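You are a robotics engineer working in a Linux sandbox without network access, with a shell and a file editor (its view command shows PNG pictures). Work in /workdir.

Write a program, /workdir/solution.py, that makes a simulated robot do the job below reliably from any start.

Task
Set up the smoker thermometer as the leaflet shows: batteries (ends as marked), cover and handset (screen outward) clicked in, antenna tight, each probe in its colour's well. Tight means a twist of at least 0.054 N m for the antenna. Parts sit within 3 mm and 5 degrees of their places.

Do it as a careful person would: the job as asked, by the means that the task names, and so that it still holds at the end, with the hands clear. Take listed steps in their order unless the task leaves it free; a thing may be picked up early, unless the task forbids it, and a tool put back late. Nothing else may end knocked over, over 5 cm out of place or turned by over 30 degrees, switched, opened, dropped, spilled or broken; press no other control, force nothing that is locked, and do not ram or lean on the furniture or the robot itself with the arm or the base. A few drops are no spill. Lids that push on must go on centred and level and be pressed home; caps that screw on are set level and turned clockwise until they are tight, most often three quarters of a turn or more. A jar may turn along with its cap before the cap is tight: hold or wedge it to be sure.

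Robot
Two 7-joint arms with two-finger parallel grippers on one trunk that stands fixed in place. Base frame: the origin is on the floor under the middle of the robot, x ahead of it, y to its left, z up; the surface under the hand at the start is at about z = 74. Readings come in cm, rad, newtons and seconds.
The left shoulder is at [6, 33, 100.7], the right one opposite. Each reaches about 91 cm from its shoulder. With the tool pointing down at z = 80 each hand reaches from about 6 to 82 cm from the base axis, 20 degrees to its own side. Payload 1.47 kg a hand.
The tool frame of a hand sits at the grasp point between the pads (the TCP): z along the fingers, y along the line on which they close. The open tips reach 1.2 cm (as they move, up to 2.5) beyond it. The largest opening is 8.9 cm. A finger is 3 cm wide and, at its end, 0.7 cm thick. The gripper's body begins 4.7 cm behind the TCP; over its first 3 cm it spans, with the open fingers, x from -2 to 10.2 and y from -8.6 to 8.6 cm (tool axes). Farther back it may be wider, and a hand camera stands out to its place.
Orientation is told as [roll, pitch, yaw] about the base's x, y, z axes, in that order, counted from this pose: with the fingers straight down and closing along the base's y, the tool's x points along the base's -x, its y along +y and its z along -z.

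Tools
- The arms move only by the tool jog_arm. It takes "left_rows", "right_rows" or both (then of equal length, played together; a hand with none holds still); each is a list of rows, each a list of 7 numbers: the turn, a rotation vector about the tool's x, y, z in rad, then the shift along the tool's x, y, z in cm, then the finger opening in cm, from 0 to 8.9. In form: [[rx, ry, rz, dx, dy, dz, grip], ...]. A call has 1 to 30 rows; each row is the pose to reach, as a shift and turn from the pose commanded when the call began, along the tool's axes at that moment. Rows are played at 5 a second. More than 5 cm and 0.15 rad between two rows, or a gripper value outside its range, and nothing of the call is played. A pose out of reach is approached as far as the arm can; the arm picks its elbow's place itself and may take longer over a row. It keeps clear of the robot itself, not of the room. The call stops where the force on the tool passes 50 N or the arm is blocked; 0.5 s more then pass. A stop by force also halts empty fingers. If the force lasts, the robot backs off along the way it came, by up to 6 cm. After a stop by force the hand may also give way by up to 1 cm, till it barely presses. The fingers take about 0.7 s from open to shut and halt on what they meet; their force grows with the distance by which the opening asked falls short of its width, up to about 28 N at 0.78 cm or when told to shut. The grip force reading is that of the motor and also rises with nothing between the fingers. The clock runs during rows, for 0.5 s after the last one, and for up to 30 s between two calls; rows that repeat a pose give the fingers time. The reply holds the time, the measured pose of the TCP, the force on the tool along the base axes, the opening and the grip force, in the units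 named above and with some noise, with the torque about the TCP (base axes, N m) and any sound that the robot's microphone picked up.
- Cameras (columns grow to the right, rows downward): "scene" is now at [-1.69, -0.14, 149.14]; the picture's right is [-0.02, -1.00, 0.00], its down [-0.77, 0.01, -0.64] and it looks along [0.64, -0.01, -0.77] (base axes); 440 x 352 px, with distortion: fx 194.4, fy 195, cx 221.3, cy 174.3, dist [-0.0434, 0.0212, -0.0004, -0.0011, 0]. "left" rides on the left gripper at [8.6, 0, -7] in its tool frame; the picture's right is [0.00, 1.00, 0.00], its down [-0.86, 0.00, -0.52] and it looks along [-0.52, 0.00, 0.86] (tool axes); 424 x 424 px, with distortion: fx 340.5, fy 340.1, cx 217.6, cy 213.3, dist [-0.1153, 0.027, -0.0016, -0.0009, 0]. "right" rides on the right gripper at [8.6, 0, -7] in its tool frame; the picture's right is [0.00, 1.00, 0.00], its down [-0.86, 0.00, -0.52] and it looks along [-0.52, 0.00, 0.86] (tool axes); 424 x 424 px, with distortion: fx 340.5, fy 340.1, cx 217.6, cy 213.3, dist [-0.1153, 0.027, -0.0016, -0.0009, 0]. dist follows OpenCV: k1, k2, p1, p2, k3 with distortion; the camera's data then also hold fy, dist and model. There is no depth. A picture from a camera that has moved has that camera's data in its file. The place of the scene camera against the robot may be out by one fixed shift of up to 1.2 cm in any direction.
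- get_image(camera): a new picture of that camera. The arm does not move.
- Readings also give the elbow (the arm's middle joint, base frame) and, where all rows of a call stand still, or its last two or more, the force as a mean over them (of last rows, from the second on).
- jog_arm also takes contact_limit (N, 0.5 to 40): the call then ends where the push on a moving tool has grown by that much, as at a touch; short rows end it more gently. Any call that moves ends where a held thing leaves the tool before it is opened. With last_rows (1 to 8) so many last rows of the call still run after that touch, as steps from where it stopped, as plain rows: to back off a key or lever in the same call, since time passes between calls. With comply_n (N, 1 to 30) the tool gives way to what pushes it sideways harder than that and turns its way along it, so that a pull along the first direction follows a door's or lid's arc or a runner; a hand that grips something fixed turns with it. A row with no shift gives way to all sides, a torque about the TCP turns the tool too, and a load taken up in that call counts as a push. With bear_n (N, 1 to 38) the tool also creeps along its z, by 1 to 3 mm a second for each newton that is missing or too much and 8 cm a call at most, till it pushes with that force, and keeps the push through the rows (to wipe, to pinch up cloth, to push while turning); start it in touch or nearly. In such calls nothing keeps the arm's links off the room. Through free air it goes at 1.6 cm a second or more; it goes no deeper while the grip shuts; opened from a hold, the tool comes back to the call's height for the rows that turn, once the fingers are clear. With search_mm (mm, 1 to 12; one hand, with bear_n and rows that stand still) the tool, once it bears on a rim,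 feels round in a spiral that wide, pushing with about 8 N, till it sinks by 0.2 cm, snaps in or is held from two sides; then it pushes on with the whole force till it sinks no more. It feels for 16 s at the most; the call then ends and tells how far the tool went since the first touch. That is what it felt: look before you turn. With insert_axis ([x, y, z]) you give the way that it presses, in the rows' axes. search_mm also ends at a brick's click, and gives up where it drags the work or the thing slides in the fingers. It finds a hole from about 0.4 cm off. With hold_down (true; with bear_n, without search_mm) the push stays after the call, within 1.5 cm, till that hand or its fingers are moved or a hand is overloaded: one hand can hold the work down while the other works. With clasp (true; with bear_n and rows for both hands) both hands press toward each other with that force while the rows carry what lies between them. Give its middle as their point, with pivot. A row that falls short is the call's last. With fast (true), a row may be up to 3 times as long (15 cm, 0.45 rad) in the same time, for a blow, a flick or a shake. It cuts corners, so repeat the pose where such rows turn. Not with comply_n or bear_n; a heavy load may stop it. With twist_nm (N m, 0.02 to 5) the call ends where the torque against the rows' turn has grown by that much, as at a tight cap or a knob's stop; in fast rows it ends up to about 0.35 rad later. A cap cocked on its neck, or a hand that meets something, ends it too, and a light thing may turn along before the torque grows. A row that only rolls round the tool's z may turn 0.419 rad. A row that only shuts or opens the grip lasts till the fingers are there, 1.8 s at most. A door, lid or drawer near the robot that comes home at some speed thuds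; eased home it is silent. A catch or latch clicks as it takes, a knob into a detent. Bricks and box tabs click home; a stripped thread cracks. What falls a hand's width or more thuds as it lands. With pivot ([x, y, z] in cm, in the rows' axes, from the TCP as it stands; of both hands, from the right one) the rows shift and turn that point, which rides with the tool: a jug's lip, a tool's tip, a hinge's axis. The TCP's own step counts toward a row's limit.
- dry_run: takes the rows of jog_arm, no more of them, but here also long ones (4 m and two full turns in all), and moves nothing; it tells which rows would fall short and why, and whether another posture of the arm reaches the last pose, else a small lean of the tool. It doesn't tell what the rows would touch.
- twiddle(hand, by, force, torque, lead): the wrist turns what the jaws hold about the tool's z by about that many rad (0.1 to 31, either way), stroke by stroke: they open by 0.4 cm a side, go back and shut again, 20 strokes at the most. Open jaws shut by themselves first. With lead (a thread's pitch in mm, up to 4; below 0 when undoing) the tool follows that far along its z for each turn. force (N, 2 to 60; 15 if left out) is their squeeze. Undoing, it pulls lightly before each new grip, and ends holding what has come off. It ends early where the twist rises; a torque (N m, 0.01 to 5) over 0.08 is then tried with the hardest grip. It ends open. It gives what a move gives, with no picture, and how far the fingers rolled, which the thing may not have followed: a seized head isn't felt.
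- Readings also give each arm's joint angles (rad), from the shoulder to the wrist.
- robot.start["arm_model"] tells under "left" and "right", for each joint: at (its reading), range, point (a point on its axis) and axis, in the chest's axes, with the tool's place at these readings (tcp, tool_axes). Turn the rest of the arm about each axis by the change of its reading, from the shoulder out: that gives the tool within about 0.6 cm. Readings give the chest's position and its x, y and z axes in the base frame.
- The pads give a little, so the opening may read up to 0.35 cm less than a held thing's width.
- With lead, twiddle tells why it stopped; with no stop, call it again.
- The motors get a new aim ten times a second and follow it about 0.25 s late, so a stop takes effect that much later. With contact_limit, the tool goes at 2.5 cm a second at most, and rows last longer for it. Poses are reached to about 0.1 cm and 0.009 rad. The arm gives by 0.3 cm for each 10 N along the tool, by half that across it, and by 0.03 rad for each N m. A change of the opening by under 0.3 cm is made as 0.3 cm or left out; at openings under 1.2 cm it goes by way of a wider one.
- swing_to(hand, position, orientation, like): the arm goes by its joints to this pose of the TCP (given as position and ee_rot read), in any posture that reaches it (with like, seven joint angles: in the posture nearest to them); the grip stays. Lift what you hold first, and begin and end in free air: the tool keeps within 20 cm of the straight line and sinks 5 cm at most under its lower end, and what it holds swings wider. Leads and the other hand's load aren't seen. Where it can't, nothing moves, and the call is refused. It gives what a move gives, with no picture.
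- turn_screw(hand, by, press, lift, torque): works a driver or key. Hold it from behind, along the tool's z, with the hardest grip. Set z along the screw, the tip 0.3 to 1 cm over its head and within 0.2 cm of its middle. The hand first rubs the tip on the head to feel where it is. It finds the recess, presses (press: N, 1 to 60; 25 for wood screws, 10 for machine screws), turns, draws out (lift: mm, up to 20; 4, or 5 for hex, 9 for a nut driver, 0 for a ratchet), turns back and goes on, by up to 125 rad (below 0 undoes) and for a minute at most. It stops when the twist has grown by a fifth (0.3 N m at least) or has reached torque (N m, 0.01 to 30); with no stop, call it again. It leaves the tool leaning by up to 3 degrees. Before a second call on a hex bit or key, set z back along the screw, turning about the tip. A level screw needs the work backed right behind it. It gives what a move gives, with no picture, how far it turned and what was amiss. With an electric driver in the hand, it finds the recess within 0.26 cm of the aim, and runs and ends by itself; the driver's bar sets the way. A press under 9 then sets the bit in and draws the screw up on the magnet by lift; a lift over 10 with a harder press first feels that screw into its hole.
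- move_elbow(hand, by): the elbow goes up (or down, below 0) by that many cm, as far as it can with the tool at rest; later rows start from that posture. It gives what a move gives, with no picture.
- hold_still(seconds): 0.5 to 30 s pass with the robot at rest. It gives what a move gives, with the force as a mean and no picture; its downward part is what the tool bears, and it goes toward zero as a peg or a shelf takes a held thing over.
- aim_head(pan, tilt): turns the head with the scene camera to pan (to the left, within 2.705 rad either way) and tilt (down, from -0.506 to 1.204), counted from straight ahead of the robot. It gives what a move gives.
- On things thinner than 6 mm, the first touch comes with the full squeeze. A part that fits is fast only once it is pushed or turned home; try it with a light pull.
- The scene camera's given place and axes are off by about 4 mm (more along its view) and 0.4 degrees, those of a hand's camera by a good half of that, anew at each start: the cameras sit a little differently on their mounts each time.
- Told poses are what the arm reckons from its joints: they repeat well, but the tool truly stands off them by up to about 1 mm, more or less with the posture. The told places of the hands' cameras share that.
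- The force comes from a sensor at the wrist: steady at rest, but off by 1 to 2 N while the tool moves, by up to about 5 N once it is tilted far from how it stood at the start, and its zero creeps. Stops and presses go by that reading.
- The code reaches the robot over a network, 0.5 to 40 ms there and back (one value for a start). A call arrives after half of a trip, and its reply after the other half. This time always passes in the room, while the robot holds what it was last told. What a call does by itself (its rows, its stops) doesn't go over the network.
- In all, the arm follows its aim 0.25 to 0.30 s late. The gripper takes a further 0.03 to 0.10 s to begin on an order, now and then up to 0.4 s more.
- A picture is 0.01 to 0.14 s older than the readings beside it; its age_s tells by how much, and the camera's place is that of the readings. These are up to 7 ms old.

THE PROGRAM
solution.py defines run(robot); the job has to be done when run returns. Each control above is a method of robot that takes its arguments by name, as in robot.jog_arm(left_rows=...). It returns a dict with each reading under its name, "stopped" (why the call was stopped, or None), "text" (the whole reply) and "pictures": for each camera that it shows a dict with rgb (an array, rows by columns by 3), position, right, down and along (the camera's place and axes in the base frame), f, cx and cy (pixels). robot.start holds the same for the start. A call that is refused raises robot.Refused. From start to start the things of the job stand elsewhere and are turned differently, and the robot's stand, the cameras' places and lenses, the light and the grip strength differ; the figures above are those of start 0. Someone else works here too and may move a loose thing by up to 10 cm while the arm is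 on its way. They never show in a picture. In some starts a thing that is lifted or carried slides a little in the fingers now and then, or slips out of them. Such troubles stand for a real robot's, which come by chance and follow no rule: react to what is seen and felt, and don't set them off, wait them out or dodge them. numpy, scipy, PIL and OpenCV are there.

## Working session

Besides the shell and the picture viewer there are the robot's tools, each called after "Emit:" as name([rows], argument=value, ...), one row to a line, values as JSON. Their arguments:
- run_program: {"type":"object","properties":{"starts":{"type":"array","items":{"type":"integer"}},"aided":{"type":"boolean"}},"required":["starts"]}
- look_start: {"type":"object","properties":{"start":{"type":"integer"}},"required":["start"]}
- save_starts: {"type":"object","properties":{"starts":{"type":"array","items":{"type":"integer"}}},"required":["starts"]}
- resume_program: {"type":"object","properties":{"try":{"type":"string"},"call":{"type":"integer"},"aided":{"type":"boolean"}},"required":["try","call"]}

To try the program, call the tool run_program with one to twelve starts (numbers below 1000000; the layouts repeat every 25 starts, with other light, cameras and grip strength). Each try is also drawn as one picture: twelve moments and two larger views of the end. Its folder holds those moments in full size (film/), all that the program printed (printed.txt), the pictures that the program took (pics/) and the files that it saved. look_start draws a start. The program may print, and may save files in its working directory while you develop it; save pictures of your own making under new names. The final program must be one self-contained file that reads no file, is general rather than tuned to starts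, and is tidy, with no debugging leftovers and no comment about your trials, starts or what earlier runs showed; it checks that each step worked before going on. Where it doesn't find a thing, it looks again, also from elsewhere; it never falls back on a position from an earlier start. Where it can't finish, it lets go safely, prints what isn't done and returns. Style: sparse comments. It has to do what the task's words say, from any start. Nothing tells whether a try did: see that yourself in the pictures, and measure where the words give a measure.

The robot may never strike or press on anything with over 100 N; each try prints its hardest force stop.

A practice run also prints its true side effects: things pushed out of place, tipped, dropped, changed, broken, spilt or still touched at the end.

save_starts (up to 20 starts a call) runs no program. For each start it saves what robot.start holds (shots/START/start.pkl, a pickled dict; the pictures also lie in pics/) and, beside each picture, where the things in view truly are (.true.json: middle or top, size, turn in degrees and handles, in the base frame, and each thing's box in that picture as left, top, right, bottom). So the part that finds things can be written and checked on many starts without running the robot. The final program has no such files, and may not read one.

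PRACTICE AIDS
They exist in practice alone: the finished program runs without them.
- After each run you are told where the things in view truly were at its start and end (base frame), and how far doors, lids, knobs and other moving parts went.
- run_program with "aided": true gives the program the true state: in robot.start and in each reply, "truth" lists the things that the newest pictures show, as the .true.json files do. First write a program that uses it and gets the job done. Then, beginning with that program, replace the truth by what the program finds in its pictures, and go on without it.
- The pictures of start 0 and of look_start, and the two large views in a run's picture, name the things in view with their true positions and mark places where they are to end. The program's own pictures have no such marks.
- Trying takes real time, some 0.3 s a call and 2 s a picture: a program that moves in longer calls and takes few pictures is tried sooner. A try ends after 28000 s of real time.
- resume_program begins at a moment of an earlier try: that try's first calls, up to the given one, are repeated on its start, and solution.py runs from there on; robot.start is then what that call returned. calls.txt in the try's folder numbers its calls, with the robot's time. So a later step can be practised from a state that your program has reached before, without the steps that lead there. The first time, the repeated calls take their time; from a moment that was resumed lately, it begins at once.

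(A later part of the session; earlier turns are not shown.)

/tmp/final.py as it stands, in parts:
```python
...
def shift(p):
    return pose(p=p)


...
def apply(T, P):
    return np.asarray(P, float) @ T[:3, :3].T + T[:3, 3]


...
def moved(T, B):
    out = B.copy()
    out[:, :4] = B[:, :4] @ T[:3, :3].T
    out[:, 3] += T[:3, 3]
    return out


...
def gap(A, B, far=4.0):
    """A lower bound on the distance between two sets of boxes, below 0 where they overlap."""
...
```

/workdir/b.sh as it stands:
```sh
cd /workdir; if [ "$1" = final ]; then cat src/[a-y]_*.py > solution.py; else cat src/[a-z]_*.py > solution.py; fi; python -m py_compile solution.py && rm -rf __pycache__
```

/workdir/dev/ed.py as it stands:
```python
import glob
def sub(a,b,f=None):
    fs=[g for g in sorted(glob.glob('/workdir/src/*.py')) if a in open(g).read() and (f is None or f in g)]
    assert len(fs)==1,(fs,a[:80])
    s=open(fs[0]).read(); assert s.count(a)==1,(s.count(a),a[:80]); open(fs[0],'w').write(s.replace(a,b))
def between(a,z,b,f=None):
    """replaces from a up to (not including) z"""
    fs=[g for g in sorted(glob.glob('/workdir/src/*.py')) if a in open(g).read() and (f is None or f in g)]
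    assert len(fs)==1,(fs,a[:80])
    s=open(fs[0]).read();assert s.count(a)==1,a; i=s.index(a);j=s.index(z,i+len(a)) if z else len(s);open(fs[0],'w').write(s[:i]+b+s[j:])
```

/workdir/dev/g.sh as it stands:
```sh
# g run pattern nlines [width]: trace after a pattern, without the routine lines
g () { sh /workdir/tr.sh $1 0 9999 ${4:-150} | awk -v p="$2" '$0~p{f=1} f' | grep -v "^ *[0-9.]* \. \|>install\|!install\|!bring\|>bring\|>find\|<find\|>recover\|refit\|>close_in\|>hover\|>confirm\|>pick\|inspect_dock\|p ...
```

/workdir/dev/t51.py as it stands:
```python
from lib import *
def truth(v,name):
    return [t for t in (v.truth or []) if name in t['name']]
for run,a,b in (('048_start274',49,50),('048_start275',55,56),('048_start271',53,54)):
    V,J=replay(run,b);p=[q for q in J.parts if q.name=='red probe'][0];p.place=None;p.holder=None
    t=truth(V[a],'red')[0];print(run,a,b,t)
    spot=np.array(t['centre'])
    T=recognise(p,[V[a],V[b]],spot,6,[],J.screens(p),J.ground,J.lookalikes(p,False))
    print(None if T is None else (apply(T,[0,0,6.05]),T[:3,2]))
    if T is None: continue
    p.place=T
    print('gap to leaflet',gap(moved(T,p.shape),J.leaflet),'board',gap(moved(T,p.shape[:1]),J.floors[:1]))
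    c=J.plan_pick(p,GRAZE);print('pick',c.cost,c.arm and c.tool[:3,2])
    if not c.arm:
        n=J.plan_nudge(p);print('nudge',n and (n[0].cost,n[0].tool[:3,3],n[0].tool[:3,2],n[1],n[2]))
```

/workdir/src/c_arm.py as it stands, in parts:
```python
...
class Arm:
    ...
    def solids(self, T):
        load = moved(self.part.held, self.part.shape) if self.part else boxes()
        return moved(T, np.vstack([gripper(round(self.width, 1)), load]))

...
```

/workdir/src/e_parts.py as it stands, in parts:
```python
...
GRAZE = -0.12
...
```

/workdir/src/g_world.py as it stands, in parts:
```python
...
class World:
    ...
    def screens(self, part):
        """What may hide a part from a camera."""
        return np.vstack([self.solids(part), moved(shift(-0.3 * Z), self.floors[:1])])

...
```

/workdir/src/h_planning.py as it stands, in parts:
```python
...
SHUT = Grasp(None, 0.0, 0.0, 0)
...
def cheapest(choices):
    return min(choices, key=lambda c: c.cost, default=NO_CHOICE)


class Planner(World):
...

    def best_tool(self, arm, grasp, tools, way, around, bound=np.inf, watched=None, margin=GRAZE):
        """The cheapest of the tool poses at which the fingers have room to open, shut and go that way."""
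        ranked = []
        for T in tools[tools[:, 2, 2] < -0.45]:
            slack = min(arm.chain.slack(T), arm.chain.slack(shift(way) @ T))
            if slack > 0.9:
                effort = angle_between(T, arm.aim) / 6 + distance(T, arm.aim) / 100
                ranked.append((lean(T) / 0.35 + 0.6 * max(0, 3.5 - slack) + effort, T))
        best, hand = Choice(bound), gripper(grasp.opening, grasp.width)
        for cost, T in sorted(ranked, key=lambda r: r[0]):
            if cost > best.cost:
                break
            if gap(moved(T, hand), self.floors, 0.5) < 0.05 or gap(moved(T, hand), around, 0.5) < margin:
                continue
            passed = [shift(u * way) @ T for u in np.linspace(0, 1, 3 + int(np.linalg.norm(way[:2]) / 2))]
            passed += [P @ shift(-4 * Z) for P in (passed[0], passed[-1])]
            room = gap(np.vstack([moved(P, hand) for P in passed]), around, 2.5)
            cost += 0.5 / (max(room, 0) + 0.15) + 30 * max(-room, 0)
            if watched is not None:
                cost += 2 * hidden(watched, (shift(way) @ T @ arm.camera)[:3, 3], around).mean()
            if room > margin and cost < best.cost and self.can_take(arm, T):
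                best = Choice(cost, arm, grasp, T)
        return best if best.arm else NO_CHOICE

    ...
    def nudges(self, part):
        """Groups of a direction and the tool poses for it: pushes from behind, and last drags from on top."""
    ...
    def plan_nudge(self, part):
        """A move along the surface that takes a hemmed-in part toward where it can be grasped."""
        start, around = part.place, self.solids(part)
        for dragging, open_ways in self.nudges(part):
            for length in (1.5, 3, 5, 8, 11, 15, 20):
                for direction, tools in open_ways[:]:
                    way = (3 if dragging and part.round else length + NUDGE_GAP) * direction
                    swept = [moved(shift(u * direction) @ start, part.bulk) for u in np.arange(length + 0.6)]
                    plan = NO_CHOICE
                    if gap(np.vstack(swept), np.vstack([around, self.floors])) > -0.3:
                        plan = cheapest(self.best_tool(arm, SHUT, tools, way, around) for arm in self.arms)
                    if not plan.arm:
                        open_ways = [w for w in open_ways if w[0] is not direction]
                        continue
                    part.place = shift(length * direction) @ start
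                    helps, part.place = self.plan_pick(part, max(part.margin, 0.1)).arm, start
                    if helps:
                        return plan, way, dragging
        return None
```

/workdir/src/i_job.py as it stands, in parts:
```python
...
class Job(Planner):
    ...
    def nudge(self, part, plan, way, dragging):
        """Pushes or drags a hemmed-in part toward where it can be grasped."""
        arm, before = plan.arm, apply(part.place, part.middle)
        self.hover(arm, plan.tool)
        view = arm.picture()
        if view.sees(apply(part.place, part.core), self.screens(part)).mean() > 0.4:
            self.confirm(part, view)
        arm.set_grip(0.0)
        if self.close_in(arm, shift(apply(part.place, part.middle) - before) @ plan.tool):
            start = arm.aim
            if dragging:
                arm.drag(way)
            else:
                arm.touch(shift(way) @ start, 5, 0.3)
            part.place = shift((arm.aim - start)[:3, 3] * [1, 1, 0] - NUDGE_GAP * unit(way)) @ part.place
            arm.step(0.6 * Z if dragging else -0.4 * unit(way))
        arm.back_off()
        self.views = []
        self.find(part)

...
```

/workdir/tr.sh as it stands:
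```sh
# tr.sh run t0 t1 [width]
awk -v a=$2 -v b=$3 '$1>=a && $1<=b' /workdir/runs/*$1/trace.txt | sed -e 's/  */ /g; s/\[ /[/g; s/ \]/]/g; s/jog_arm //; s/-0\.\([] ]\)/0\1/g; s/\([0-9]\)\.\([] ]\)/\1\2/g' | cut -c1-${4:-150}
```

View /workdir/v/a.png

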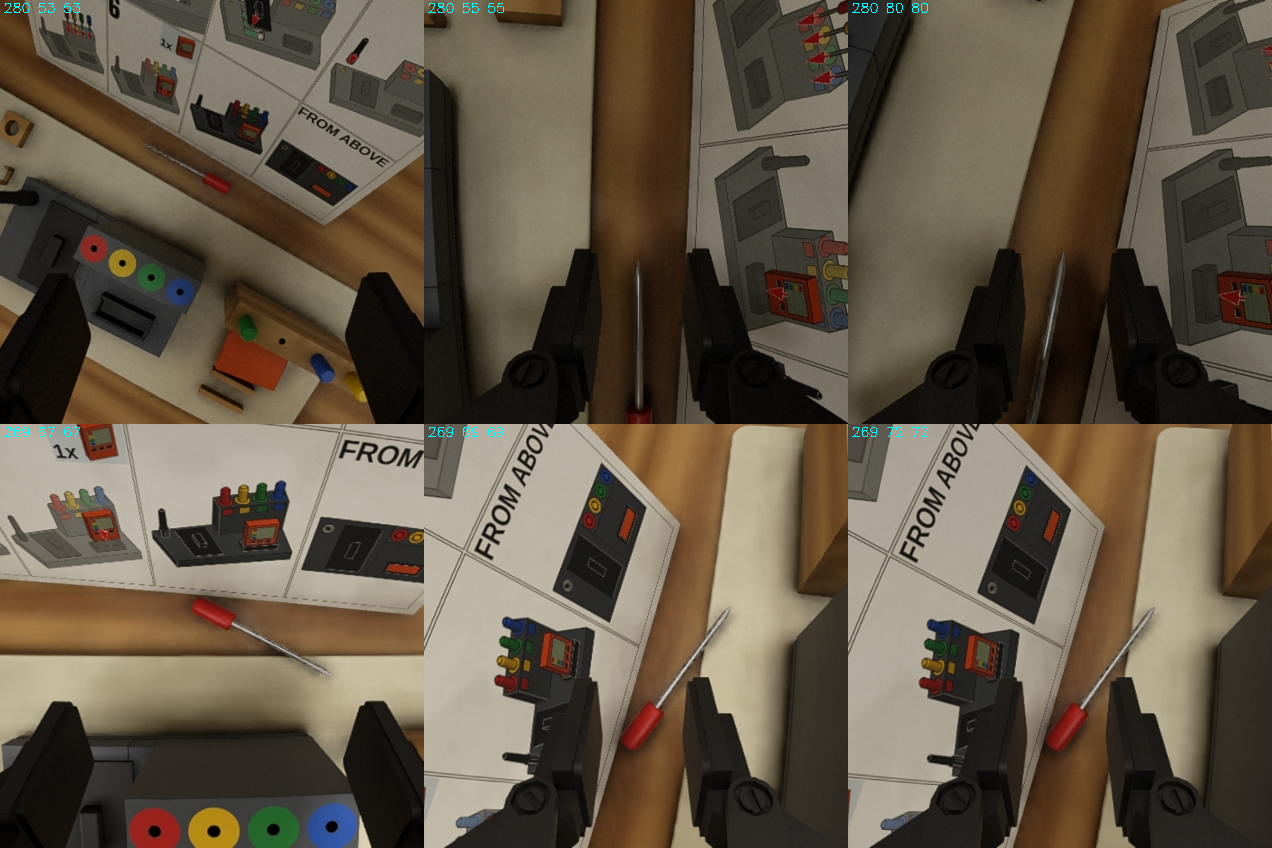

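```bash
cd /workdir && PYTHONPATH=dev python - <<'E'
from ed import *
sub('''self.screens(part)).mean() > 0.4:''','''self.screens(part)).mean() > 0.8:''')
sub('''    def best_tool(self, arm, grasp, tools, way, around, bound=np.inf, watched=None, margin=GRAZE):
        """The cheapest of the tool poses at which the fingers have room to open, shut and go that way."""''',
'''    def best_tool(self, arm, grasp, tools, way, around, bound=np.inf, watched=None, margin=GRAZE, pushed=None):
        """The cheapest of the tool poses at which the fingers have room to open, shut and go that way.

        The hand's camera should see the watched points; what is to be pushed must not be met on the way in."""''')
sub('''            passed = [shift(u * way) @ T for''','''            if pushed is not None and any(gap(moved(T @ shift(-d * Z), hand), pushed, 0.5) < 0.1 for d in (0, 2)):
                continue
            passed = [shift(u * way) @ T for''')
sub('''        for dragging, open_ways in self.nudges(part):
''','''        for dragging, open_ways in self.nudges(part):
            pushed = None if dragging else moved(start, part.shape)
''')
sub('''                        plan = cheapest(self.best_tool(arm, SHUT, tools, way, around) for arm in self.arms)''',
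'''                        plan = cheapest(self.best_tool(arm, SHUT, tools, way, around, pushed=pushed)
                                        for arm in self.arms)''')
E
cd dev; sed -i "s/for run,a,b in (('048_start274',49,50)/for run,a,b in (('049_start269',67,68),('049_start280',53,54),('048_start274',49,50)/" t51.py; time python t51.py; cat t43.py | head -30
```

```text
049_start269 67 68 {'name': 'red probe', 'centre': [77.5, -8.4, 75.2], 'size': [1.5, 1.5, 12.1], 'yaw': 151.0, 'tilt': 95, 'foot_top_z': [73.8, 76.6]}
(array([77.429, -8.452, 74.904]), array([ 0.457,  0.889, -0.024]))
gap to leaflet 0.3234859241643875 board 1.794282507812051
pick inf None
nudge None
049_start280 53 54 {'name': 'red probe', 'centre': [79.1, -8.4, 74.7], 'size': [1.5, 1.5, 12.1], 'yaw': 2.0, 'tilt': 90, 'foot_top_z': [73.8, 75.6]}
(array([79.166, -8.348, 74.727]), array([ 0.028, -1.   ,  0.002]))
gap to leaflet 1.635346166284255 board 2.2735010609558586
pick inf None
nudge (np.float64(4.822720323681058), array([77.981, -1.642, 77.212]), array([ 0.136,  0.504, -0.853]), array([  0.44 , -15.594,   0.   ]), False)
048_start274 49 50 {'name': 'red probe', 'centre': [69.6, -3.7, 75.7], 'size': [1.5, 1.5, 12.1], 'yaw': 110.0, 'tilt': 100, 'foot_top_z': [73.7, 77.8]}
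(array([69.543, -3.435, 75.679]), array([ 0.958,  0.23 , -0.173]))
gap to leaflet 0.09289492941193345 board 0.7715398311587514
pick inf None
nudge (np.float64(4.338341355417948), array([73.023,  0.144, 77.004]), array([ 0.168,  0.258, -0.951]), array([-0.023, -8.6  ,  0.015]), False)
048_start275 55 56 {'name': 'red probe', 'centre': [71.9, -15.1, 74.7], 'size': [1.5, 1.5, 12.1], 'yaw': -178.0, 'tilt': 90, 'foot_top_z': [73.8, 75.6]}
(array([ 71.701, -15.126,  75.083]), array([ 0.071, -0.994, -0.08 ]))
gap to leaflet 3.2802391550566883 board -0.0926120981909655
pick inf None
nudge None
048_start271 53 54 {'name': 'red probe', 'centre': [79.6, 17.3, 74.7], 'size': [1.5, 1.5, 12.1], 'yaw': 179.0, 'tilt': 90, 'foot_top_z': [73.7, 75.8]}
(array([79.676, 17.26 , 74.816]), array([-0.048, -0.998, -0.031]))
gap to leaflet 0.08711792699546717 board 2.4079593318421963
pick inf None
nudge (np.float64(5.517367717672901), array([79.006,  9.696, 76.983]), array([ 0.34 , -0.246, -0.908]), array([-0.777, 20.585, -0.003]), False)
from t12 import *
V,J=replay('047_start262',28);part=J.parts[[np.linalg.norm(p.place[:2,3]-[87.8,37.3])<1 for p in J.parts].index(True)]
t=time.time();r=J.plan_nudge(part);print(r and (r[0].cost,r[0].tool,r[1:]),time.time()-t)
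for run in [r for r in RUNS if r[-3:] in '101 119 115']:
    J=world(run)
    for p in J.parts:
        if not J.plan_pick(p,GRAZE).arm:
            n,way,dr=J.plan_nudge(p);print(run,p.name,n.arm.side,n.cost,lean(n.tool)/DEG,way.round(1),dr,flush=True)
        p.place=J.dock@p.seat
real	0m43.195s
user	0m42.838s
sys	0m0.496s
```

```bash
cd /workdir/dev; sed -i "s/for run,a,b in .*/for run,a,b in (('049_start269',67,68),):/; s/way, around) for arm/way, around, pushed=None if dragging else moved(start,part.shape)) for arm/" t52.py; time python t52.py; time python -u t43.py
```

```text
049_start269 board [64.202 -0.475 75.2  ] leaflet [95.89  -1.2   87.268] [ 0.996 -0.087  0.001]
False [ 0.457  0.89  -0.   ] 3208 ['1.5:swept -0.41']
False [-0.457 -0.89   0.   ] 3208 ['1.5:inf', '3:inf', '5:swept -0.50']
False [1.    0.002 0.   ] 912 ['1.5:swept -1.57']
False [-0.002  1.    -0.003] 916 ['1.5:notool']
False [ 0.087  0.996 -0.003] 916 ['1.5:inf', '3:inf', '5:inf', '8:inf', '11:notool']
False [-1.    -0.002 -0.   ] 912 ['1.5:notool']
False [ 0.002 -1.     0.003] 910 ['1.5:inf', '3:inf', '5:inf', '8:swept -0.37']
False [-0.087 -0.996  0.003] 910 ['1.5:inf', '3:inf', '5:inf', '8:notool']
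True [ 0.89  -0.457  0.   ] 4188 ['1.5:swept -1.44']
True [-0.89   0.457 -0.   ] 4188 ['1.5:notool']
(np.float64(3.7039141083338043), array([[ 0.709,  0.506,  0.49 , 85.784],
       [ 0.703, -0.555, -0.444, 33.748],
       [ 0.047,  0.66 , -0.75 , 76.725],
       [ 0.   ,  0.   ,  0.   ,  1.   ]]), (array([-0.254,  2.085,  0.   ]), False)) 1.6328961849212646
_start101 battery left 6.931429568354299 24.81421690456785 [ 0.3  8.6 -0. ] False
_start115 handset right 2.725215258727471 24.814216904567836 [-2.   0.5  0. ] False
_start119 battery right 7.222915995825419 31.474948889154312 [-0.1  8.6  0. ] False
real	0m11.401s
user	0m11.399s
sys	0m0.220s

real	1m36.918s
user	1m36.230s
sys	0m0.952s
```

```bash
cd /workdir && PYTHONPATH=dev python - <<'E'
from ed import *
sub('''        """A move along the surface that takes a hemmed-in part toward where it can be grasped."""
        start, around = part.place, self.solids(part)
''','''        """A move along the surface that takes a hemmed-in part to where it can be grasped, or else off the leaflet."""
        start, around = part.place, self.solids(part)
        offset = (apply(start, part.middle) - self.leaflet[0, 3]) * [1, 1, 0]
        farthest, second_best = np.linalg.norm(offset) + 0.5, None
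''')
sub('''                    if helps:
                        return plan, way, dragging
        return None''','''                    if helps:
                        return plan, way, dragging
                    if not dragging and np.linalg.norm(offset + length * direction) > farthest:
                        farthest, second_best = np.linalg.norm(offset + length * direction), (plan, way, dragging)
        return second_best''')
E
cd dev; time python t51.py | grep -v "^(array\|^gap\|^pick" | cut -c1-200; awk 'length>120{print FILENAME": "FNR}' ../src/[a-y]*.py
```

```text
049_start269 67 68 {'name': 'red probe', 'centre': [77.5, -8.4, 75.2], 'size': [1.5, 1.5, 12.1], 'yaw': 151.0, 'tilt': 95, 'foot_top_z': [73.8, 76.6]}
nudge (np.float64(6.246976065009938), array([79.682,  0.66 , 77.064]), array([ 0.292, -0.735, -0.612]), array([-0.485, -5.579,  0.015]), False)
049_start280 53 54 {'name': 'red probe', 'centre': [79.1, -8.4, 74.7], 'size': [1.5, 1.5, 12.1], 'yaw': 2.0, 'tilt': 90, 'foot_top_z': [73.8, 75.6]}
nudge (np.float64(4.822720323681058), array([77.981, -1.642, 77.212]), array([ 0.136,  0.504, -0.853]), array([  0.44 , -15.594,   0.   ]), False)
048_start274 49 50 {'name': 'red probe', 'centre': [69.6, -3.7, 75.7], 'size': [1.5, 1.5, 12.1], 'yaw': 110.0, 'tilt': 100, 'foot_top_z': [73.7, 77.8]}
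nudge (np.float64(4.338341355417948), array([73.023,  0.144, 77.004]), array([ 0.168,  0.258, -0.951]), array([-0.023, -8.6  ,  0.015]), False)
048_start275 55 56 {'name': 'red probe', 'centre': [71.9, -15.1, 74.7], 'size': [1.5, 1.5, 12.1], 'yaw': -178.0, 'tilt': 90, 'foot_top_z': [73.8, 75.6]}
nudge None
048_start271 53 54 {'name': 'red probe', 'centre': [79.6, 17.3, 74.7], 'size': [1.5, 1.5, 12.1], 'yaw': 179.0, 'tilt': 90, 'foot_top_z': [73.7, 75.8]}
nudge (np.float64(5.517367717672901), array([79.006,  9.696, 76.983]), array([ 0.34 , -0.246, -0.908]), array([-0.777, 20.585, -0.003]), False)
real	0m52.171s
user	0m51.745s
sys	0m0.627s
```

```bash
cd /workdir && sed -i "s/^FAULTS = .*/FAULTS = 'AP'/" src/z_dev.py && sh b.sh
```

```text
(no output)
```

Emit:
run_program(starts=[301,315,319,283,284,285,286,287,288,289,290,291], aided=true)

```text
start 301: the program ran to its end; ended at 876 s after 493 calls; force stops 0; side effects: none; picture: runs/050_start301/film.png
truly, at the start (base frame, cm): red probe middle [63.7, -26.0, 81.6], turned -90.0 degrees; yellow probe middle [63.7, -34.0, 81.6], turned -90.0 degrees; green probe middle [63.7, -22.0, 81.6], turned -90.0 degrees; blue probe middle [63.7, -30.0, 81.6], turned -90.0 degrees; battery middle [40.6, 5.3, 74.7], turned -72.0 degrees; battery middle [78.0, 27.7, 74.7], turned -42.0 degrees; battery middle [75.1, -5.4, 74.7], turned -92.0 degrees; battery cover middle [51.9, 22.4, 76.3], turned -23.0 degrees; antenna middle [67.7, 12.0, 79.1], turned -90.0 degrees; handset middle [57.0, -34.5, 76.1], turned 95.0 degrees; thermometer dock middle [59.2, -5.5, 80.4], turned -90.0 degrees
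truly, at the end (base frame, cm): red probe middle [63.1, -6.7, 82.9], turned -137.0 degrees; yellow probe middle [63.3, -9.6, 82.9], turned -118.0 degrees; green probe middle [63.4, -12.5, 82.9], turned -84.0 degrees; blue probe middle [63.5, -15.4, 82.9], turned -89.0 degrees; battery cover middle [58.8, -0.9, 78.4], turned -89.0 degrees; antenna middle [62.6, 4.5, 81.9], turned -91.0 degrees; handset middle [56.0, -11.3, 81.9], turned -89.0 degrees
the antenna slipped; trying again
the red probe slipped; trying again
t 876 cpu 69 pics 87 calls 405

start 315: the program ran to its end; ended at 1145 s after 598 calls; force stops 0; side effects: none; picture: runs/050_start315/film.png
truly, at the start (base frame, cm): red probe middle [63.7, -21.0, 81.6], turned -90.0 degrees; yellow probe middle [63.7, -29.0, 81.6], turned -90.0 degrees; green probe middle [63.7, -17.0, 81.6], turned -90.0 degrees; blue probe middle [63.7, -25.0, 81.6], turned -90.0 degrees; battery middle [49.4, 15.9, 75.9], turned -135.0 degrees; battery middle [65.4, 27.8, 75.9], turned -164.0 degrees; battery middle [64.8, 16.6, 75.9], turned -90.0 degrees; battery cover middle [54.3, 28.8, 76.3], turned -61.0 degrees; antenna middle [67.7, 17.0, 79.1], turned -90.0 degrees; handset middle [54.8, -15.4, 76.1], turned -104.0 degrees; thermometer dock middle [59.2, -0.5, 80.4], turned -90.0 degrees; cream prep board middle [59.2, -0.5, 79.2], turned -90.0 degrees
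truly, at the end (base frame, cm): red probe middle [63.4, -1.7, 82.9], turned -76.0 degrees; yellow probe middle [63.5, -4.7, 82.9], turned 179.0 degrees; green probe middle [63.6, -7.6, 82.9], turned -91.0 degrees; blue probe middle [63.5, -10.5, 82.9], turned -90.0 degrees; battery cover middle [59.2, 4.1, 78.4], turned -90.0 degrees; antenna middle [63.2, 9.4, 81.9], turned -168.0 degrees; handset middle [56.2, -6.2, 81.9], turned -89.0 degrees
the fingers met something on the way to the battery; trying again
the antenna slipped; trying again
the red probe slipped; trying again
t 1145 cpu 190 pics 105 calls 491

start 319: the program ran to its end; ended at 757 s after 420 calls; force stops 0; side effects: none; picture: runs/050_start319/film.png
truly, at the start (base frame, cm): red probe middle [68.7, -21.0, 81.6], turned -90.0 degrees; yellow probe middle [68.7, -29.0, 81.6], turned -90.0 degrees; green probe middle [68.7, -17.0, 81.6], turned -90.0 degrees; blue probe middle [68.7, -25.0, 81.6], turned -90.0 degrees; battery middle [55.2, 23.1, 75.9], turned -19.0 degrees; battery middle [62.1, 17.0, 76.3], turned 90.0 degrees; battery middle [77.0, -3.0, 74.7], turned 91.0 degrees; battery cover middle [69.9, 25.6, 76.3], turned 44.0 degrees; antenna middle [72.7, 17.0, 79.1], turned -90.0 degrees; handset middle [53.6, -2.2, 76.1], turned 13.0 degrees
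truly, at the end (base frame, cm): red probe middle [68.7, -21.0, 81.6], turned -90.0 degrees; yellow probe middle [68.7, -29.0, 81.6], turned -90.0 degrees; green probe middle [68.7, -17.0, 81.6], turned -90.0 degrees; blue probe middle [68.7, -25.0, 81.6], turned -90.0 degrees; battery cover middle [58.7, 3.0, 79.2], turned 111.0 degrees; antenna middle [61.1, 9.5, 82.4], turned 51.0 degrees; handset middle [51.1, -4.0, 76.1], turned 4.0 degrees
the fingers missed the battery; trying again
the antenna slipped; trying again
Stopped: the antenna is nowhere to be seen. Not done: antenna, red probe, yellow probe, green probe, blue probe, handset.
t 757 cpu 124 pics 97 calls 323

start 283: the program ran to its end; ended at 1285 s after 673 calls; force stops 0; side effects: none; picture: runs/050_start283/film.png
truly, at the start (base frame, cm): red probe middle [63.7, -26.0, 81.6], turned -90.0 degrees; yellow probe middle [63.7, -34.0, 81.6], turned -90.0 degrees; green probe middle [63.7, -22.0, 81.6], turned -90.0 degrees; blue probe middle [63.7, -30.0, 81.6], turned -90.0 degrees; battery middle [70.6, 21.5, 75.9], turned 154.0 degrees; battery middle [57.1, 12.0, 76.3], turned 90.0 degrees; battery middle [62.1, 12.0, 76.3], turned -90.0 degrees; battery cover middle [58.2, 22.4, 76.3], turned 83.0 degrees; antenna middle [67.7, 12.0, 79.1], turned -90.0 degrees; handset middle [46.0, -32.2, 75.8], turned 102.0 degrees
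truly, at the end (base frame, cm): red probe middle [63.4, -6.9, 82.9], turned -15.0 degrees; yellow probe middle [63.5, -9.8, 82.9], turned -179.0 degrees; green probe middle [63.5, -12.6, 82.9], turned -94.0 degrees; blue probe middle [63.5, -15.6, 82.9], turned -90.0 degrees; battery cover middle [59.1, -1.0, 78.4], turned -90.0 degrees; antenna middle [63.1, 4.3, 81.9], turned -90.0 degrees; handset middle [56.2, -11.3, 81.9], turned -90.0 degrees
the antenna slipped; trying again
the red probe slipped; trying again
the fingers met something on the way to the red probe; trying again
no way to grasp the red probe; trying again
t 1285 cpu 217 pics 116 calls 557

start 284: the program ran to its end; ended at 960 s after 562 calls; force stops 0; side effects: none; picture: runs/050_start284/film.png
truly, at the start (base frame, cm): yellow probe middle [63.7, -29.0, 81.6], turned -90.0 degrees; green probe middle [63.7, -17.0, 81.6], turned -90.0 degrees; battery middle [50.1, 24.0, 75.9], turned 97.0 degrees; battery middle [57.1, 17.0, 76.3], turned 90.0 degrees; battery middle [69.8, -3.1, 75.9], turned -87.0 degrees; battery cover middle [58.2, 28.9, 75.8], turned -178.0 degrees; antenna middle [67.7, 17.0, 79.1], turned -90.0 degrees; handset middle [46.4, -13.2, 75.9], turned 91.0 degrees
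truly, at the end (base frame, cm): red probe middle [63.4, -1.9, 82.9], turned 16.0 degrees; yellow probe middle [63.4, -4.8, 82.9], turned 1.0 degrees; green probe middle [63.4, -7.8, 82.9], turned -89.0 degrees; blue probe middle [63.5, -10.6, 82.9], turned -89.0 degrees; battery cover middle [59.0, 3.9, 78.4], turned 91.0 degrees; antenna middle [63.0, 9.2, 81.9], turned -56.0 degrees; handset middle [56.2, -6.4, 81.9], turned -89.0 degrees
the fingers missed the battery; trying again
the antenna slipped; trying again
the red probe slipped; trying again
the handset slipped; trying again
the handset slipped; trying again
t 960 cpu 89 pics 101 calls 460

start 285: the program ran to its end; ended at 1028 s after 579 calls; force stops 0; side effects: none; picture: runs/050_start285/film.png
truly, at the start (base frame, cm): red probe middle [63.7, -26.0, 81.6], turned -90.0 degrees; yellow probe middle [63.7, -34.0, 81.6], turned -90.0 degrees; green probe middle [63.7, -22.0, 81.6], turned -90.0 degrees; blue probe middle [63.7, -30.0, 81.6], turned -90.0 degrees; battery middle [62.0, 21.5, 75.9], turned 107.0 degrees; battery middle [68.6, 24.1, 75.9], turned 164.0 degrees; battery middle [68.2, 18.8, 75.9], turned -14.0 degrees; battery cover middle [49.0, 21.0, 75.8], turned -94.0 degrees; antenna middle [67.7, 12.0, 79.1], turned -90.0 degrees; handset middle [48.8, -21.5, 76.1], turned 143.0 degrees; thermometer dock middle [59.2, -5.5, 80.4], turned -90.0 degrees; cream prep board middle [59.2, -5.5, 79.2], turned -90.0 degrees
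truly, at the end (base frame, cm): red probe middle [62.8, -6.9, 82.9], turned 44.0 degrees; yellow probe middle [62.8, -9.8, 82.9], turned -1.0 degrees; green probe middle [62.8, -12.7, 82.9], turned -90.0 degrees; blue probe middle [62.8, -15.6, 82.9], turned -91.0 degrees; battery cover middle [58.6, -1.0, 78.4], turned -91.0 degrees; antenna middle [62.7, 4.3, 81.9], turned -100.0 degrees; handset middle [55.5, -11.2, 81.9], turned -91.0 degrees
the antenna slipped; trying again
the red probe slipped; trying again
the red probe is not where it was; trying again
t 1028 cpu 120 pics 106 calls 471

start 286: the program ran to its end; ended at 980 s after 572 calls; force stops 0; side effects: none; picture: runs/050_start286/film.png
truly, at the start (base frame, cm): red probe middle [63.7, -16.0, 81.6], turned -90.0 degrees; yellow probe middle [63.7, -24.0, 81.6], turned -90.0 degrees; green probe middle [63.7, -12.0, 81.6], turned -90.0 degrees; blue probe middle [63.7, -20.0, 81.6], turned -90.0 degrees; battery middle [48.3, 28.5, 75.9], turned -54.0 degrees; battery middle [57.1, 22.0, 76.3], turned 90.0 degrees; battery middle [69.3, 13.6, 75.9], turned 93.0 degrees; battery cover middle [68.6, 33.7, 75.8], turned -166.0 degrees; antenna middle [67.7, 22.0, 79.1], turned -90.0 degrees; handset middle [48.8, -0.8, 76.1], turned -4.0 degrees; thermometer dock middle [59.2, 4.5, 80.4], turned -90.0 degrees
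truly, at the end (base frame, cm): red probe middle [63.3, 3.0, 82.9], turned 65.0 degrees; yellow probe middle [63.4, 0.1, 82.9], turned -119.0 degrees; green probe middle [63.3, -2.7, 82.9], turned -89.0 degrees; blue probe middle [63.3, -5.6, 82.9], turned -90.0 degrees; battery cover middle [59.0, 9.0, 78.4], turned -89.0 degrees; antenna middle [62.9, 14.3, 81.9], turned -114.0 degrees; handset middle [56.0, -1.4, 81.9], turned -90.0 degrees
the fingers missed the battery; trying again
the cover slipped; trying again
the antenna slipped; trying again
the red probe slipped; trying again
t 980 cpu 88 pics 96 calls 475

start 287: the program ran to its end; ended at 1371 s after 703 calls; force stops 0; side effects: none; picture: runs/050_start287/film.png
truly, at the start (base frame, cm): red probe middle [63.7, -11.0, 81.6], turned -90.0 degrees; yellow probe middle [63.7, -19.0, 81.6], turned -90.0 degrees; green probe middle [63.7, -7.0, 81.6], turned -90.0 degrees; blue probe middle [63.7, -15.0, 81.6], turned -90.0 degrees; battery middle [64.6, 37.7, 75.9], turned -88.0 degrees; battery middle [70.4, 34.6, 75.9], turned 116.0 degrees; battery middle [70.6, 8.2, 75.9], turned -95.0 degrees; battery cover middle [56.2, 40.5, 76.3], turned 124.0 degrees; antenna middle [67.7, 27.0, 79.1], turned -90.0 degrees; handset middle [47.3, 0.0, 76.1], turned 165.0 degrees
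truly, at the end (base frame, cm): red probe middle [63.4, 8.2, 82.9], turned -175.0 degrees; yellow probe middle [63.3, 5.2, 82.9], turned -90.0 degrees; green probe middle [63.3, 2.3, 82.9], turned -86.0 degrees; blue probe middle [63.3, -0.6, 82.9], turned -79.0 degrees; battery cover middle [59.0, 14.0, 78.4], turned -90.0 degrees; antenna middle [63.0, 19.3, 81.9], turned -90.0 degrees; handset middle [56.0, 3.7, 81.9], turned -90.0 degrees
the cover is not where it was; trying again
the antenna slipped; trying again
the red probe slipped; trying again
no way to grasp the red probe; trying again
no way to grasp the red probe; trying again
t 1371 cpu 279 pics 131 calls 567

start 288: the program ran to its end; ended at 820 s after 467 calls; force stops 0; side effects: none; picture: runs/050_start288/film.png
truly, at the start (base frame, cm): red probe middle [63.7, -16.0, 81.6], turned -90.0 degrees; yellow probe middle [63.7, -24.0, 81.6], turned -90.0 degrees; green probe middle [63.7, -12.0, 81.6], turned -90.0 degrees; blue probe middle [63.7, -20.0, 81.6], turned -90.0 degrees; battery middle [49.7, 23.1, 75.9], turned -18.0 degrees; battery middle [69.9, 40.6, 74.7], turned -2.0 degrees; battery cover middle [52.2, 31.8, 76.3], turned 105.0 degrees; antenna middle [67.7, 22.0, 79.1], turned -90.0 degrees; handset middle [55.1, -20.2, 79.1], turned -147.0 degrees; thermometer dock middle [59.2, 4.5, 80.4], turned -90.0 degrees; cream prep board middle [59.2, 4.5, 79.2], turned -90.0 degrees
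truly, at the end (base frame, cm): red probe middle [63.6, 3.2, 82.9], turned -44.0 degrees; yellow probe middle [63.6, 0.2, 82.9], turned -170.0 degrees; green probe middle [63.5, -2.6, 82.9], turned -100.0 degrees; blue probe middle [63.5, -5.5, 82.9], turned -89.0 degrees; battery cover middle [59.2, 9.1, 78.4], turned -90.0 degrees; antenna middle [63.2, 14.4, 81.9], turned -90.0 degrees; handset middle [56.2, -1.2, 81.9], turned -91.0 degrees
the antenna slipped; trying again
the red probe slipped; trying again
the red probe slipped; trying again
the red probe is not where it was; trying again
the red probe is not where it was; trying again
t 820 cpu 107 pics 84 calls 382

start 289: the program ran to its end; ended at 782 s after 400 calls; force stops 0; side effects: none; picture: runs/050_start289/film.png
truly, at the start (base frame, cm): red probe middle [68.7, -26.0, 81.6], turned -90.0 degrees; yellow probe middle [68.7, -34.0, 81.6], turned -90.0 degrees; green probe middle [68.7, -22.0, 81.6], turned -90.0 degrees; blue probe middle [68.7, -30.0, 81.6], turned -90.0 degrees; battery middle [61.3, 11.6, 75.9], turned -13.0 degrees; battery middle [55.2, 19.0, 75.9], turned 41.0 degrees; battery middle [67.1, 12.0, 76.3], turned -90.0 degrees; battery cover middle [64.2, 24.7, 75.8], turned -164.0 degrees; antenna middle [72.7, 12.0, 79.1], turned -90.0 degrees; handset middle [58.6, -33.1, 76.1], turned -99.0 degrees; thermometer dock middle [64.2, -5.5, 80.4], turned -90.0 degrees
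truly, at the end (base frame, cm): yellow probe middle [68.7, -34.0, 81.6], turned -90.0 degrees; green probe middle [68.7, -22.0, 81.6], turned -90.0 degrees; blue probe middle [68.7, -30.0, 81.6], turned -90.0 degrees; battery cover middle [63.8, -0.8, 78.4], turned 91.0 degrees; antenna middle [67.7, 4.6, 81.9], turned -91.0 degrees; handset middle [58.6, -33.1, 76.1], turned -99.0 degrees
the fingers missed the battery; trying again
the antenna slipped; trying again
the antenna is not where it was; trying again
the red probe slipped; trying again
no way to grasp the red probe; trying again
no way to grasp the red probe; trying again
no way to grasp the red probe; trying again
no way to grasp the red probe; trying again
no way to grasp the red probe; trying again
no way to grasp the red probe; trying again
no way to grasp the red probe; trying again
Stopped: no way to grasp the red probe. Not done: red probe, yellow probe, green probe, blue probe, handset.
t 782 cpu 169 pics 103 calls 297

start 290: the program ran to its end; ended at 981 s after 538 calls; force stops 0; side effects: none; picture: runs/050_start290/film.png
truly, at the start (base frame, cm): red probe middle [63.7, -21.0, 81.6], turned -90.0 degrees; yellow probe middle [63.7, -29.0, 81.6], turned -90.0 degrees; green probe middle [63.7, -17.0, 81.6], turned -90.0 degrees; blue probe middle [63.7, -25.0, 81.6], turned -90.0 degrees; battery middle [49.4, 15.9, 75.9], turned -135.0 degrees; battery middle [65.4, 27.8, 75.9], turned -164.0 degrees; battery middle [64.8, 16.6, 75.9], turned -90.0 degrees; battery cover middle [54.3, 28.8, 76.3], turned -61.0 degrees; antenna middle [67.7, 17.0, 79.1], turned -90.0 degrees; handset middle [54.8, -15.4, 76.1], turned -104.0 degrees; thermometer dock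 middle [59.2, -0.5, 80.4], turned -90.0 degrees
truly, at the end (base frame, cm): red probe middle [63.3, -1.7, 82.9], turned -165.0 degrees; yellow probe middle [63.3, -4.6, 82.9], turned -130.0 degrees; green probe middle [63.3, -7.5, 82.9], turned -90.0 degrees; blue probe middle [63.3, -10.4, 82.9], turned -89.0 degrees; battery cover middle [59.0, 4.2, 78.4], turned -90.0 degrees; antenna middle [63.0, 9.4, 81.9], turned -120.0 degrees; handset middle [56.0, -6.1, 81.9], turned -91.0 degrees
the antenna is not where it was; trying again
the red probe slipped; trying again
the red probe slipped; trying again
t 981 cpu 106 pics 93 calls 443

start 291: the program ran to its end; ended at 923 s after 540 calls; force stops 0; side effects: none; picture: runs/050_start291/film.png
truly, at the start (base frame, cm): red probe middle [63.7, -16.0, 81.6], turned -90.0 degrees; yellow probe middle [63.7, -24.0, 81.6], turned -90.0 degrees; green probe middle [63.7, -12.0, 81.6], turned -90.0 degrees; blue probe middle [63.7, -20.0, 81.6], turned -90.0 degrees; battery middle [47.7, 22.2, 75.9], turned 36.0 degrees; battery middle [57.1, 22.0, 76.3], turned 90.0 degrees; battery middle [67.3, 27.2, 75.9], turned 93.0 degrees; battery cover middle [56.4, 32.9, 76.3], turned 71.0 degrees; antenna middle [67.7, 22.0, 79.1], turned -90.0 degrees; handset middle [46.6, -2.5, 76.0], turned 42.0 degrees; thermometer dock middle [59.2, 4.5, 80.4], turned -90.0 degrees; cream prep board middle [59.2, 4.5, 79.2], turned -90.0 degrees
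truly, at the end (base frame, cm): red probe middle [63.5, 3.1, 82.9], turned -107.0 degrees; yellow probe middle [63.5, 0.2, 82.9], turned -120.0 degrees; green probe middle [63.5, -2.6, 82.9], turned -91.0 degrees; blue probe middle [63.6, -5.5, 82.9], turned -90.0 degrees; battery cover middle [59.1, 9.0, 78.4], turned 90.0 degrees; antenna middle [63.1, 14.3, 81.9], turned -100.0 degrees; handset middle [56.2, -1.3, 81.9], turned -90.0 degrees
the antenna slipped; trying again
the red probe slipped; trying again
the handset slipped; trying again
the handset slipped; trying again
t 923 cpu 82 pics 102 calls 438
```

```bash
cd /workdir; grep -n "refit_dock\|INJECT" runs/050_start319/trace.txt | cut -c1-140; . dev/g.sh; g 050_start289 "INJECT drop red" 16
```

```text
130:  95.9  <refit_dock None T([64.23 -0.47 75.2 ] x[1. 0. 0.] z[-0.  0.  1.])
164: 124.0     <refit_dock None T([64.32 -0.51 75.2 ] x[ 1.    0.01 -0.  ] z[0. 0. 1.])
217: 172.6     <refit_dock None T([64.22 -0.53 75.2 ] x[ 1.    0.02 -0.  ] z[0. 0. 1.])
390: 363.1     <refit_dock None T([64.37 -0.48 75.2 ] x[ 1.    0.01 -0.  ] z[0. 0. 1.])
421: 388.6  <refit_dock None T([64.27 -0.54 75.2 ] x[ 1.    0.01 -0.  ] z[0. 0. 1.])
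422: 388.6  <refit_dock None T([64.19 -0.56 75.2 ] x[ 1.  0. -0.] z[0. 0. 1.])
424: 388.6  <refit_dock None T([64.2  -0.57 75.2 ] x[ 1.  0. -0.] z[0.   0.01 1.  ])
425: 388.6  <refit_dock None T([64.27 -0.55 75.2 ] x[ 1.    0.01 -0.  ] z[0.   0.01 1.  ])
427: 388.6  <refit_dock None T([64.19 -0.57 75.2 ] x[ 1.  0. -0.] z[0.   0.01 1.  ])
428: 388.6  <refit_dock None T([64.27 -0.55 75.2 ] x[ 1.    0.01 -0.  ] z[0.   0.01 1.  ])
460: 418.8     <refit_dock None T([64.22 -0.62 75.2 ] x[ 1.    0.01 -0.  ] z[0.   0.01 1.  ])
511: 463.3     INJECT drop antenna u 0.90
517: 468.2     <refit_dock None T([63.93 -0.56 75.2 ] x[ 1.    0.03 -0.  ] z[0.   0.01 1.  ])
548: 497.9     <refit_dock None T([63.7  -0.48 75.2 ] x[ 1.    0.04 -0.  ] z[0.   0.01 1.  ])
601: 586.5  !refit_dock DockMoved('the dock is not where it was')
605: 587.7  <refit_dock None T([61.26 -0.87 75.2 ] x[ 0.94  0.35 -0.  ] z[0. 0. 1.])
 500.7 INJECT drop red probe u 0.64
 504.1 !line_up Slipped('the red probe slipped')
p52 p53  511.6 >inspect red probe [70.43 -16.56 86.72]
p54  514.1 <inspect False None
 514.1 >inspect red probe [71.81 -17.56 76]
p55 p56  520.2 <inspect True T([71.54 -6.85 75.24] z[0.02 -1 0.07])
 520.2 >inspect red probe [71.8 -17.27 75.92]
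p57 p58  530.6 <inspect True T([71.45 -7.02 76.29] z[0.04 -1 -0.04])
 530.6 >inspect red probe [71.82 -17.45 75.84]
p59 p60  543.9 <inspect True T([71.5 -6.89 75.98] z[0.03 -1 0.01])
 543.9 !pick Trouble('no way to grasp the red probe')
p61  551.1 >inspect red probe [71.84 -17.33 76.06] [T([71.5 -6.89 75.98] z[0.03 -1 0.01])]
p62 p63  557.2 <inspect True T([71.48 -6.91 75.93] z[0.03 -1 0])
 557.2 >inspect red probe [71.81 -17.35 75.98]
p64 p65  572.2 <inspect True T([71.43 -7.03 76.19] z[0.04 -1 -0.04])
 572.2 >inspect red probe [71.83 -17.46 75.79]
```

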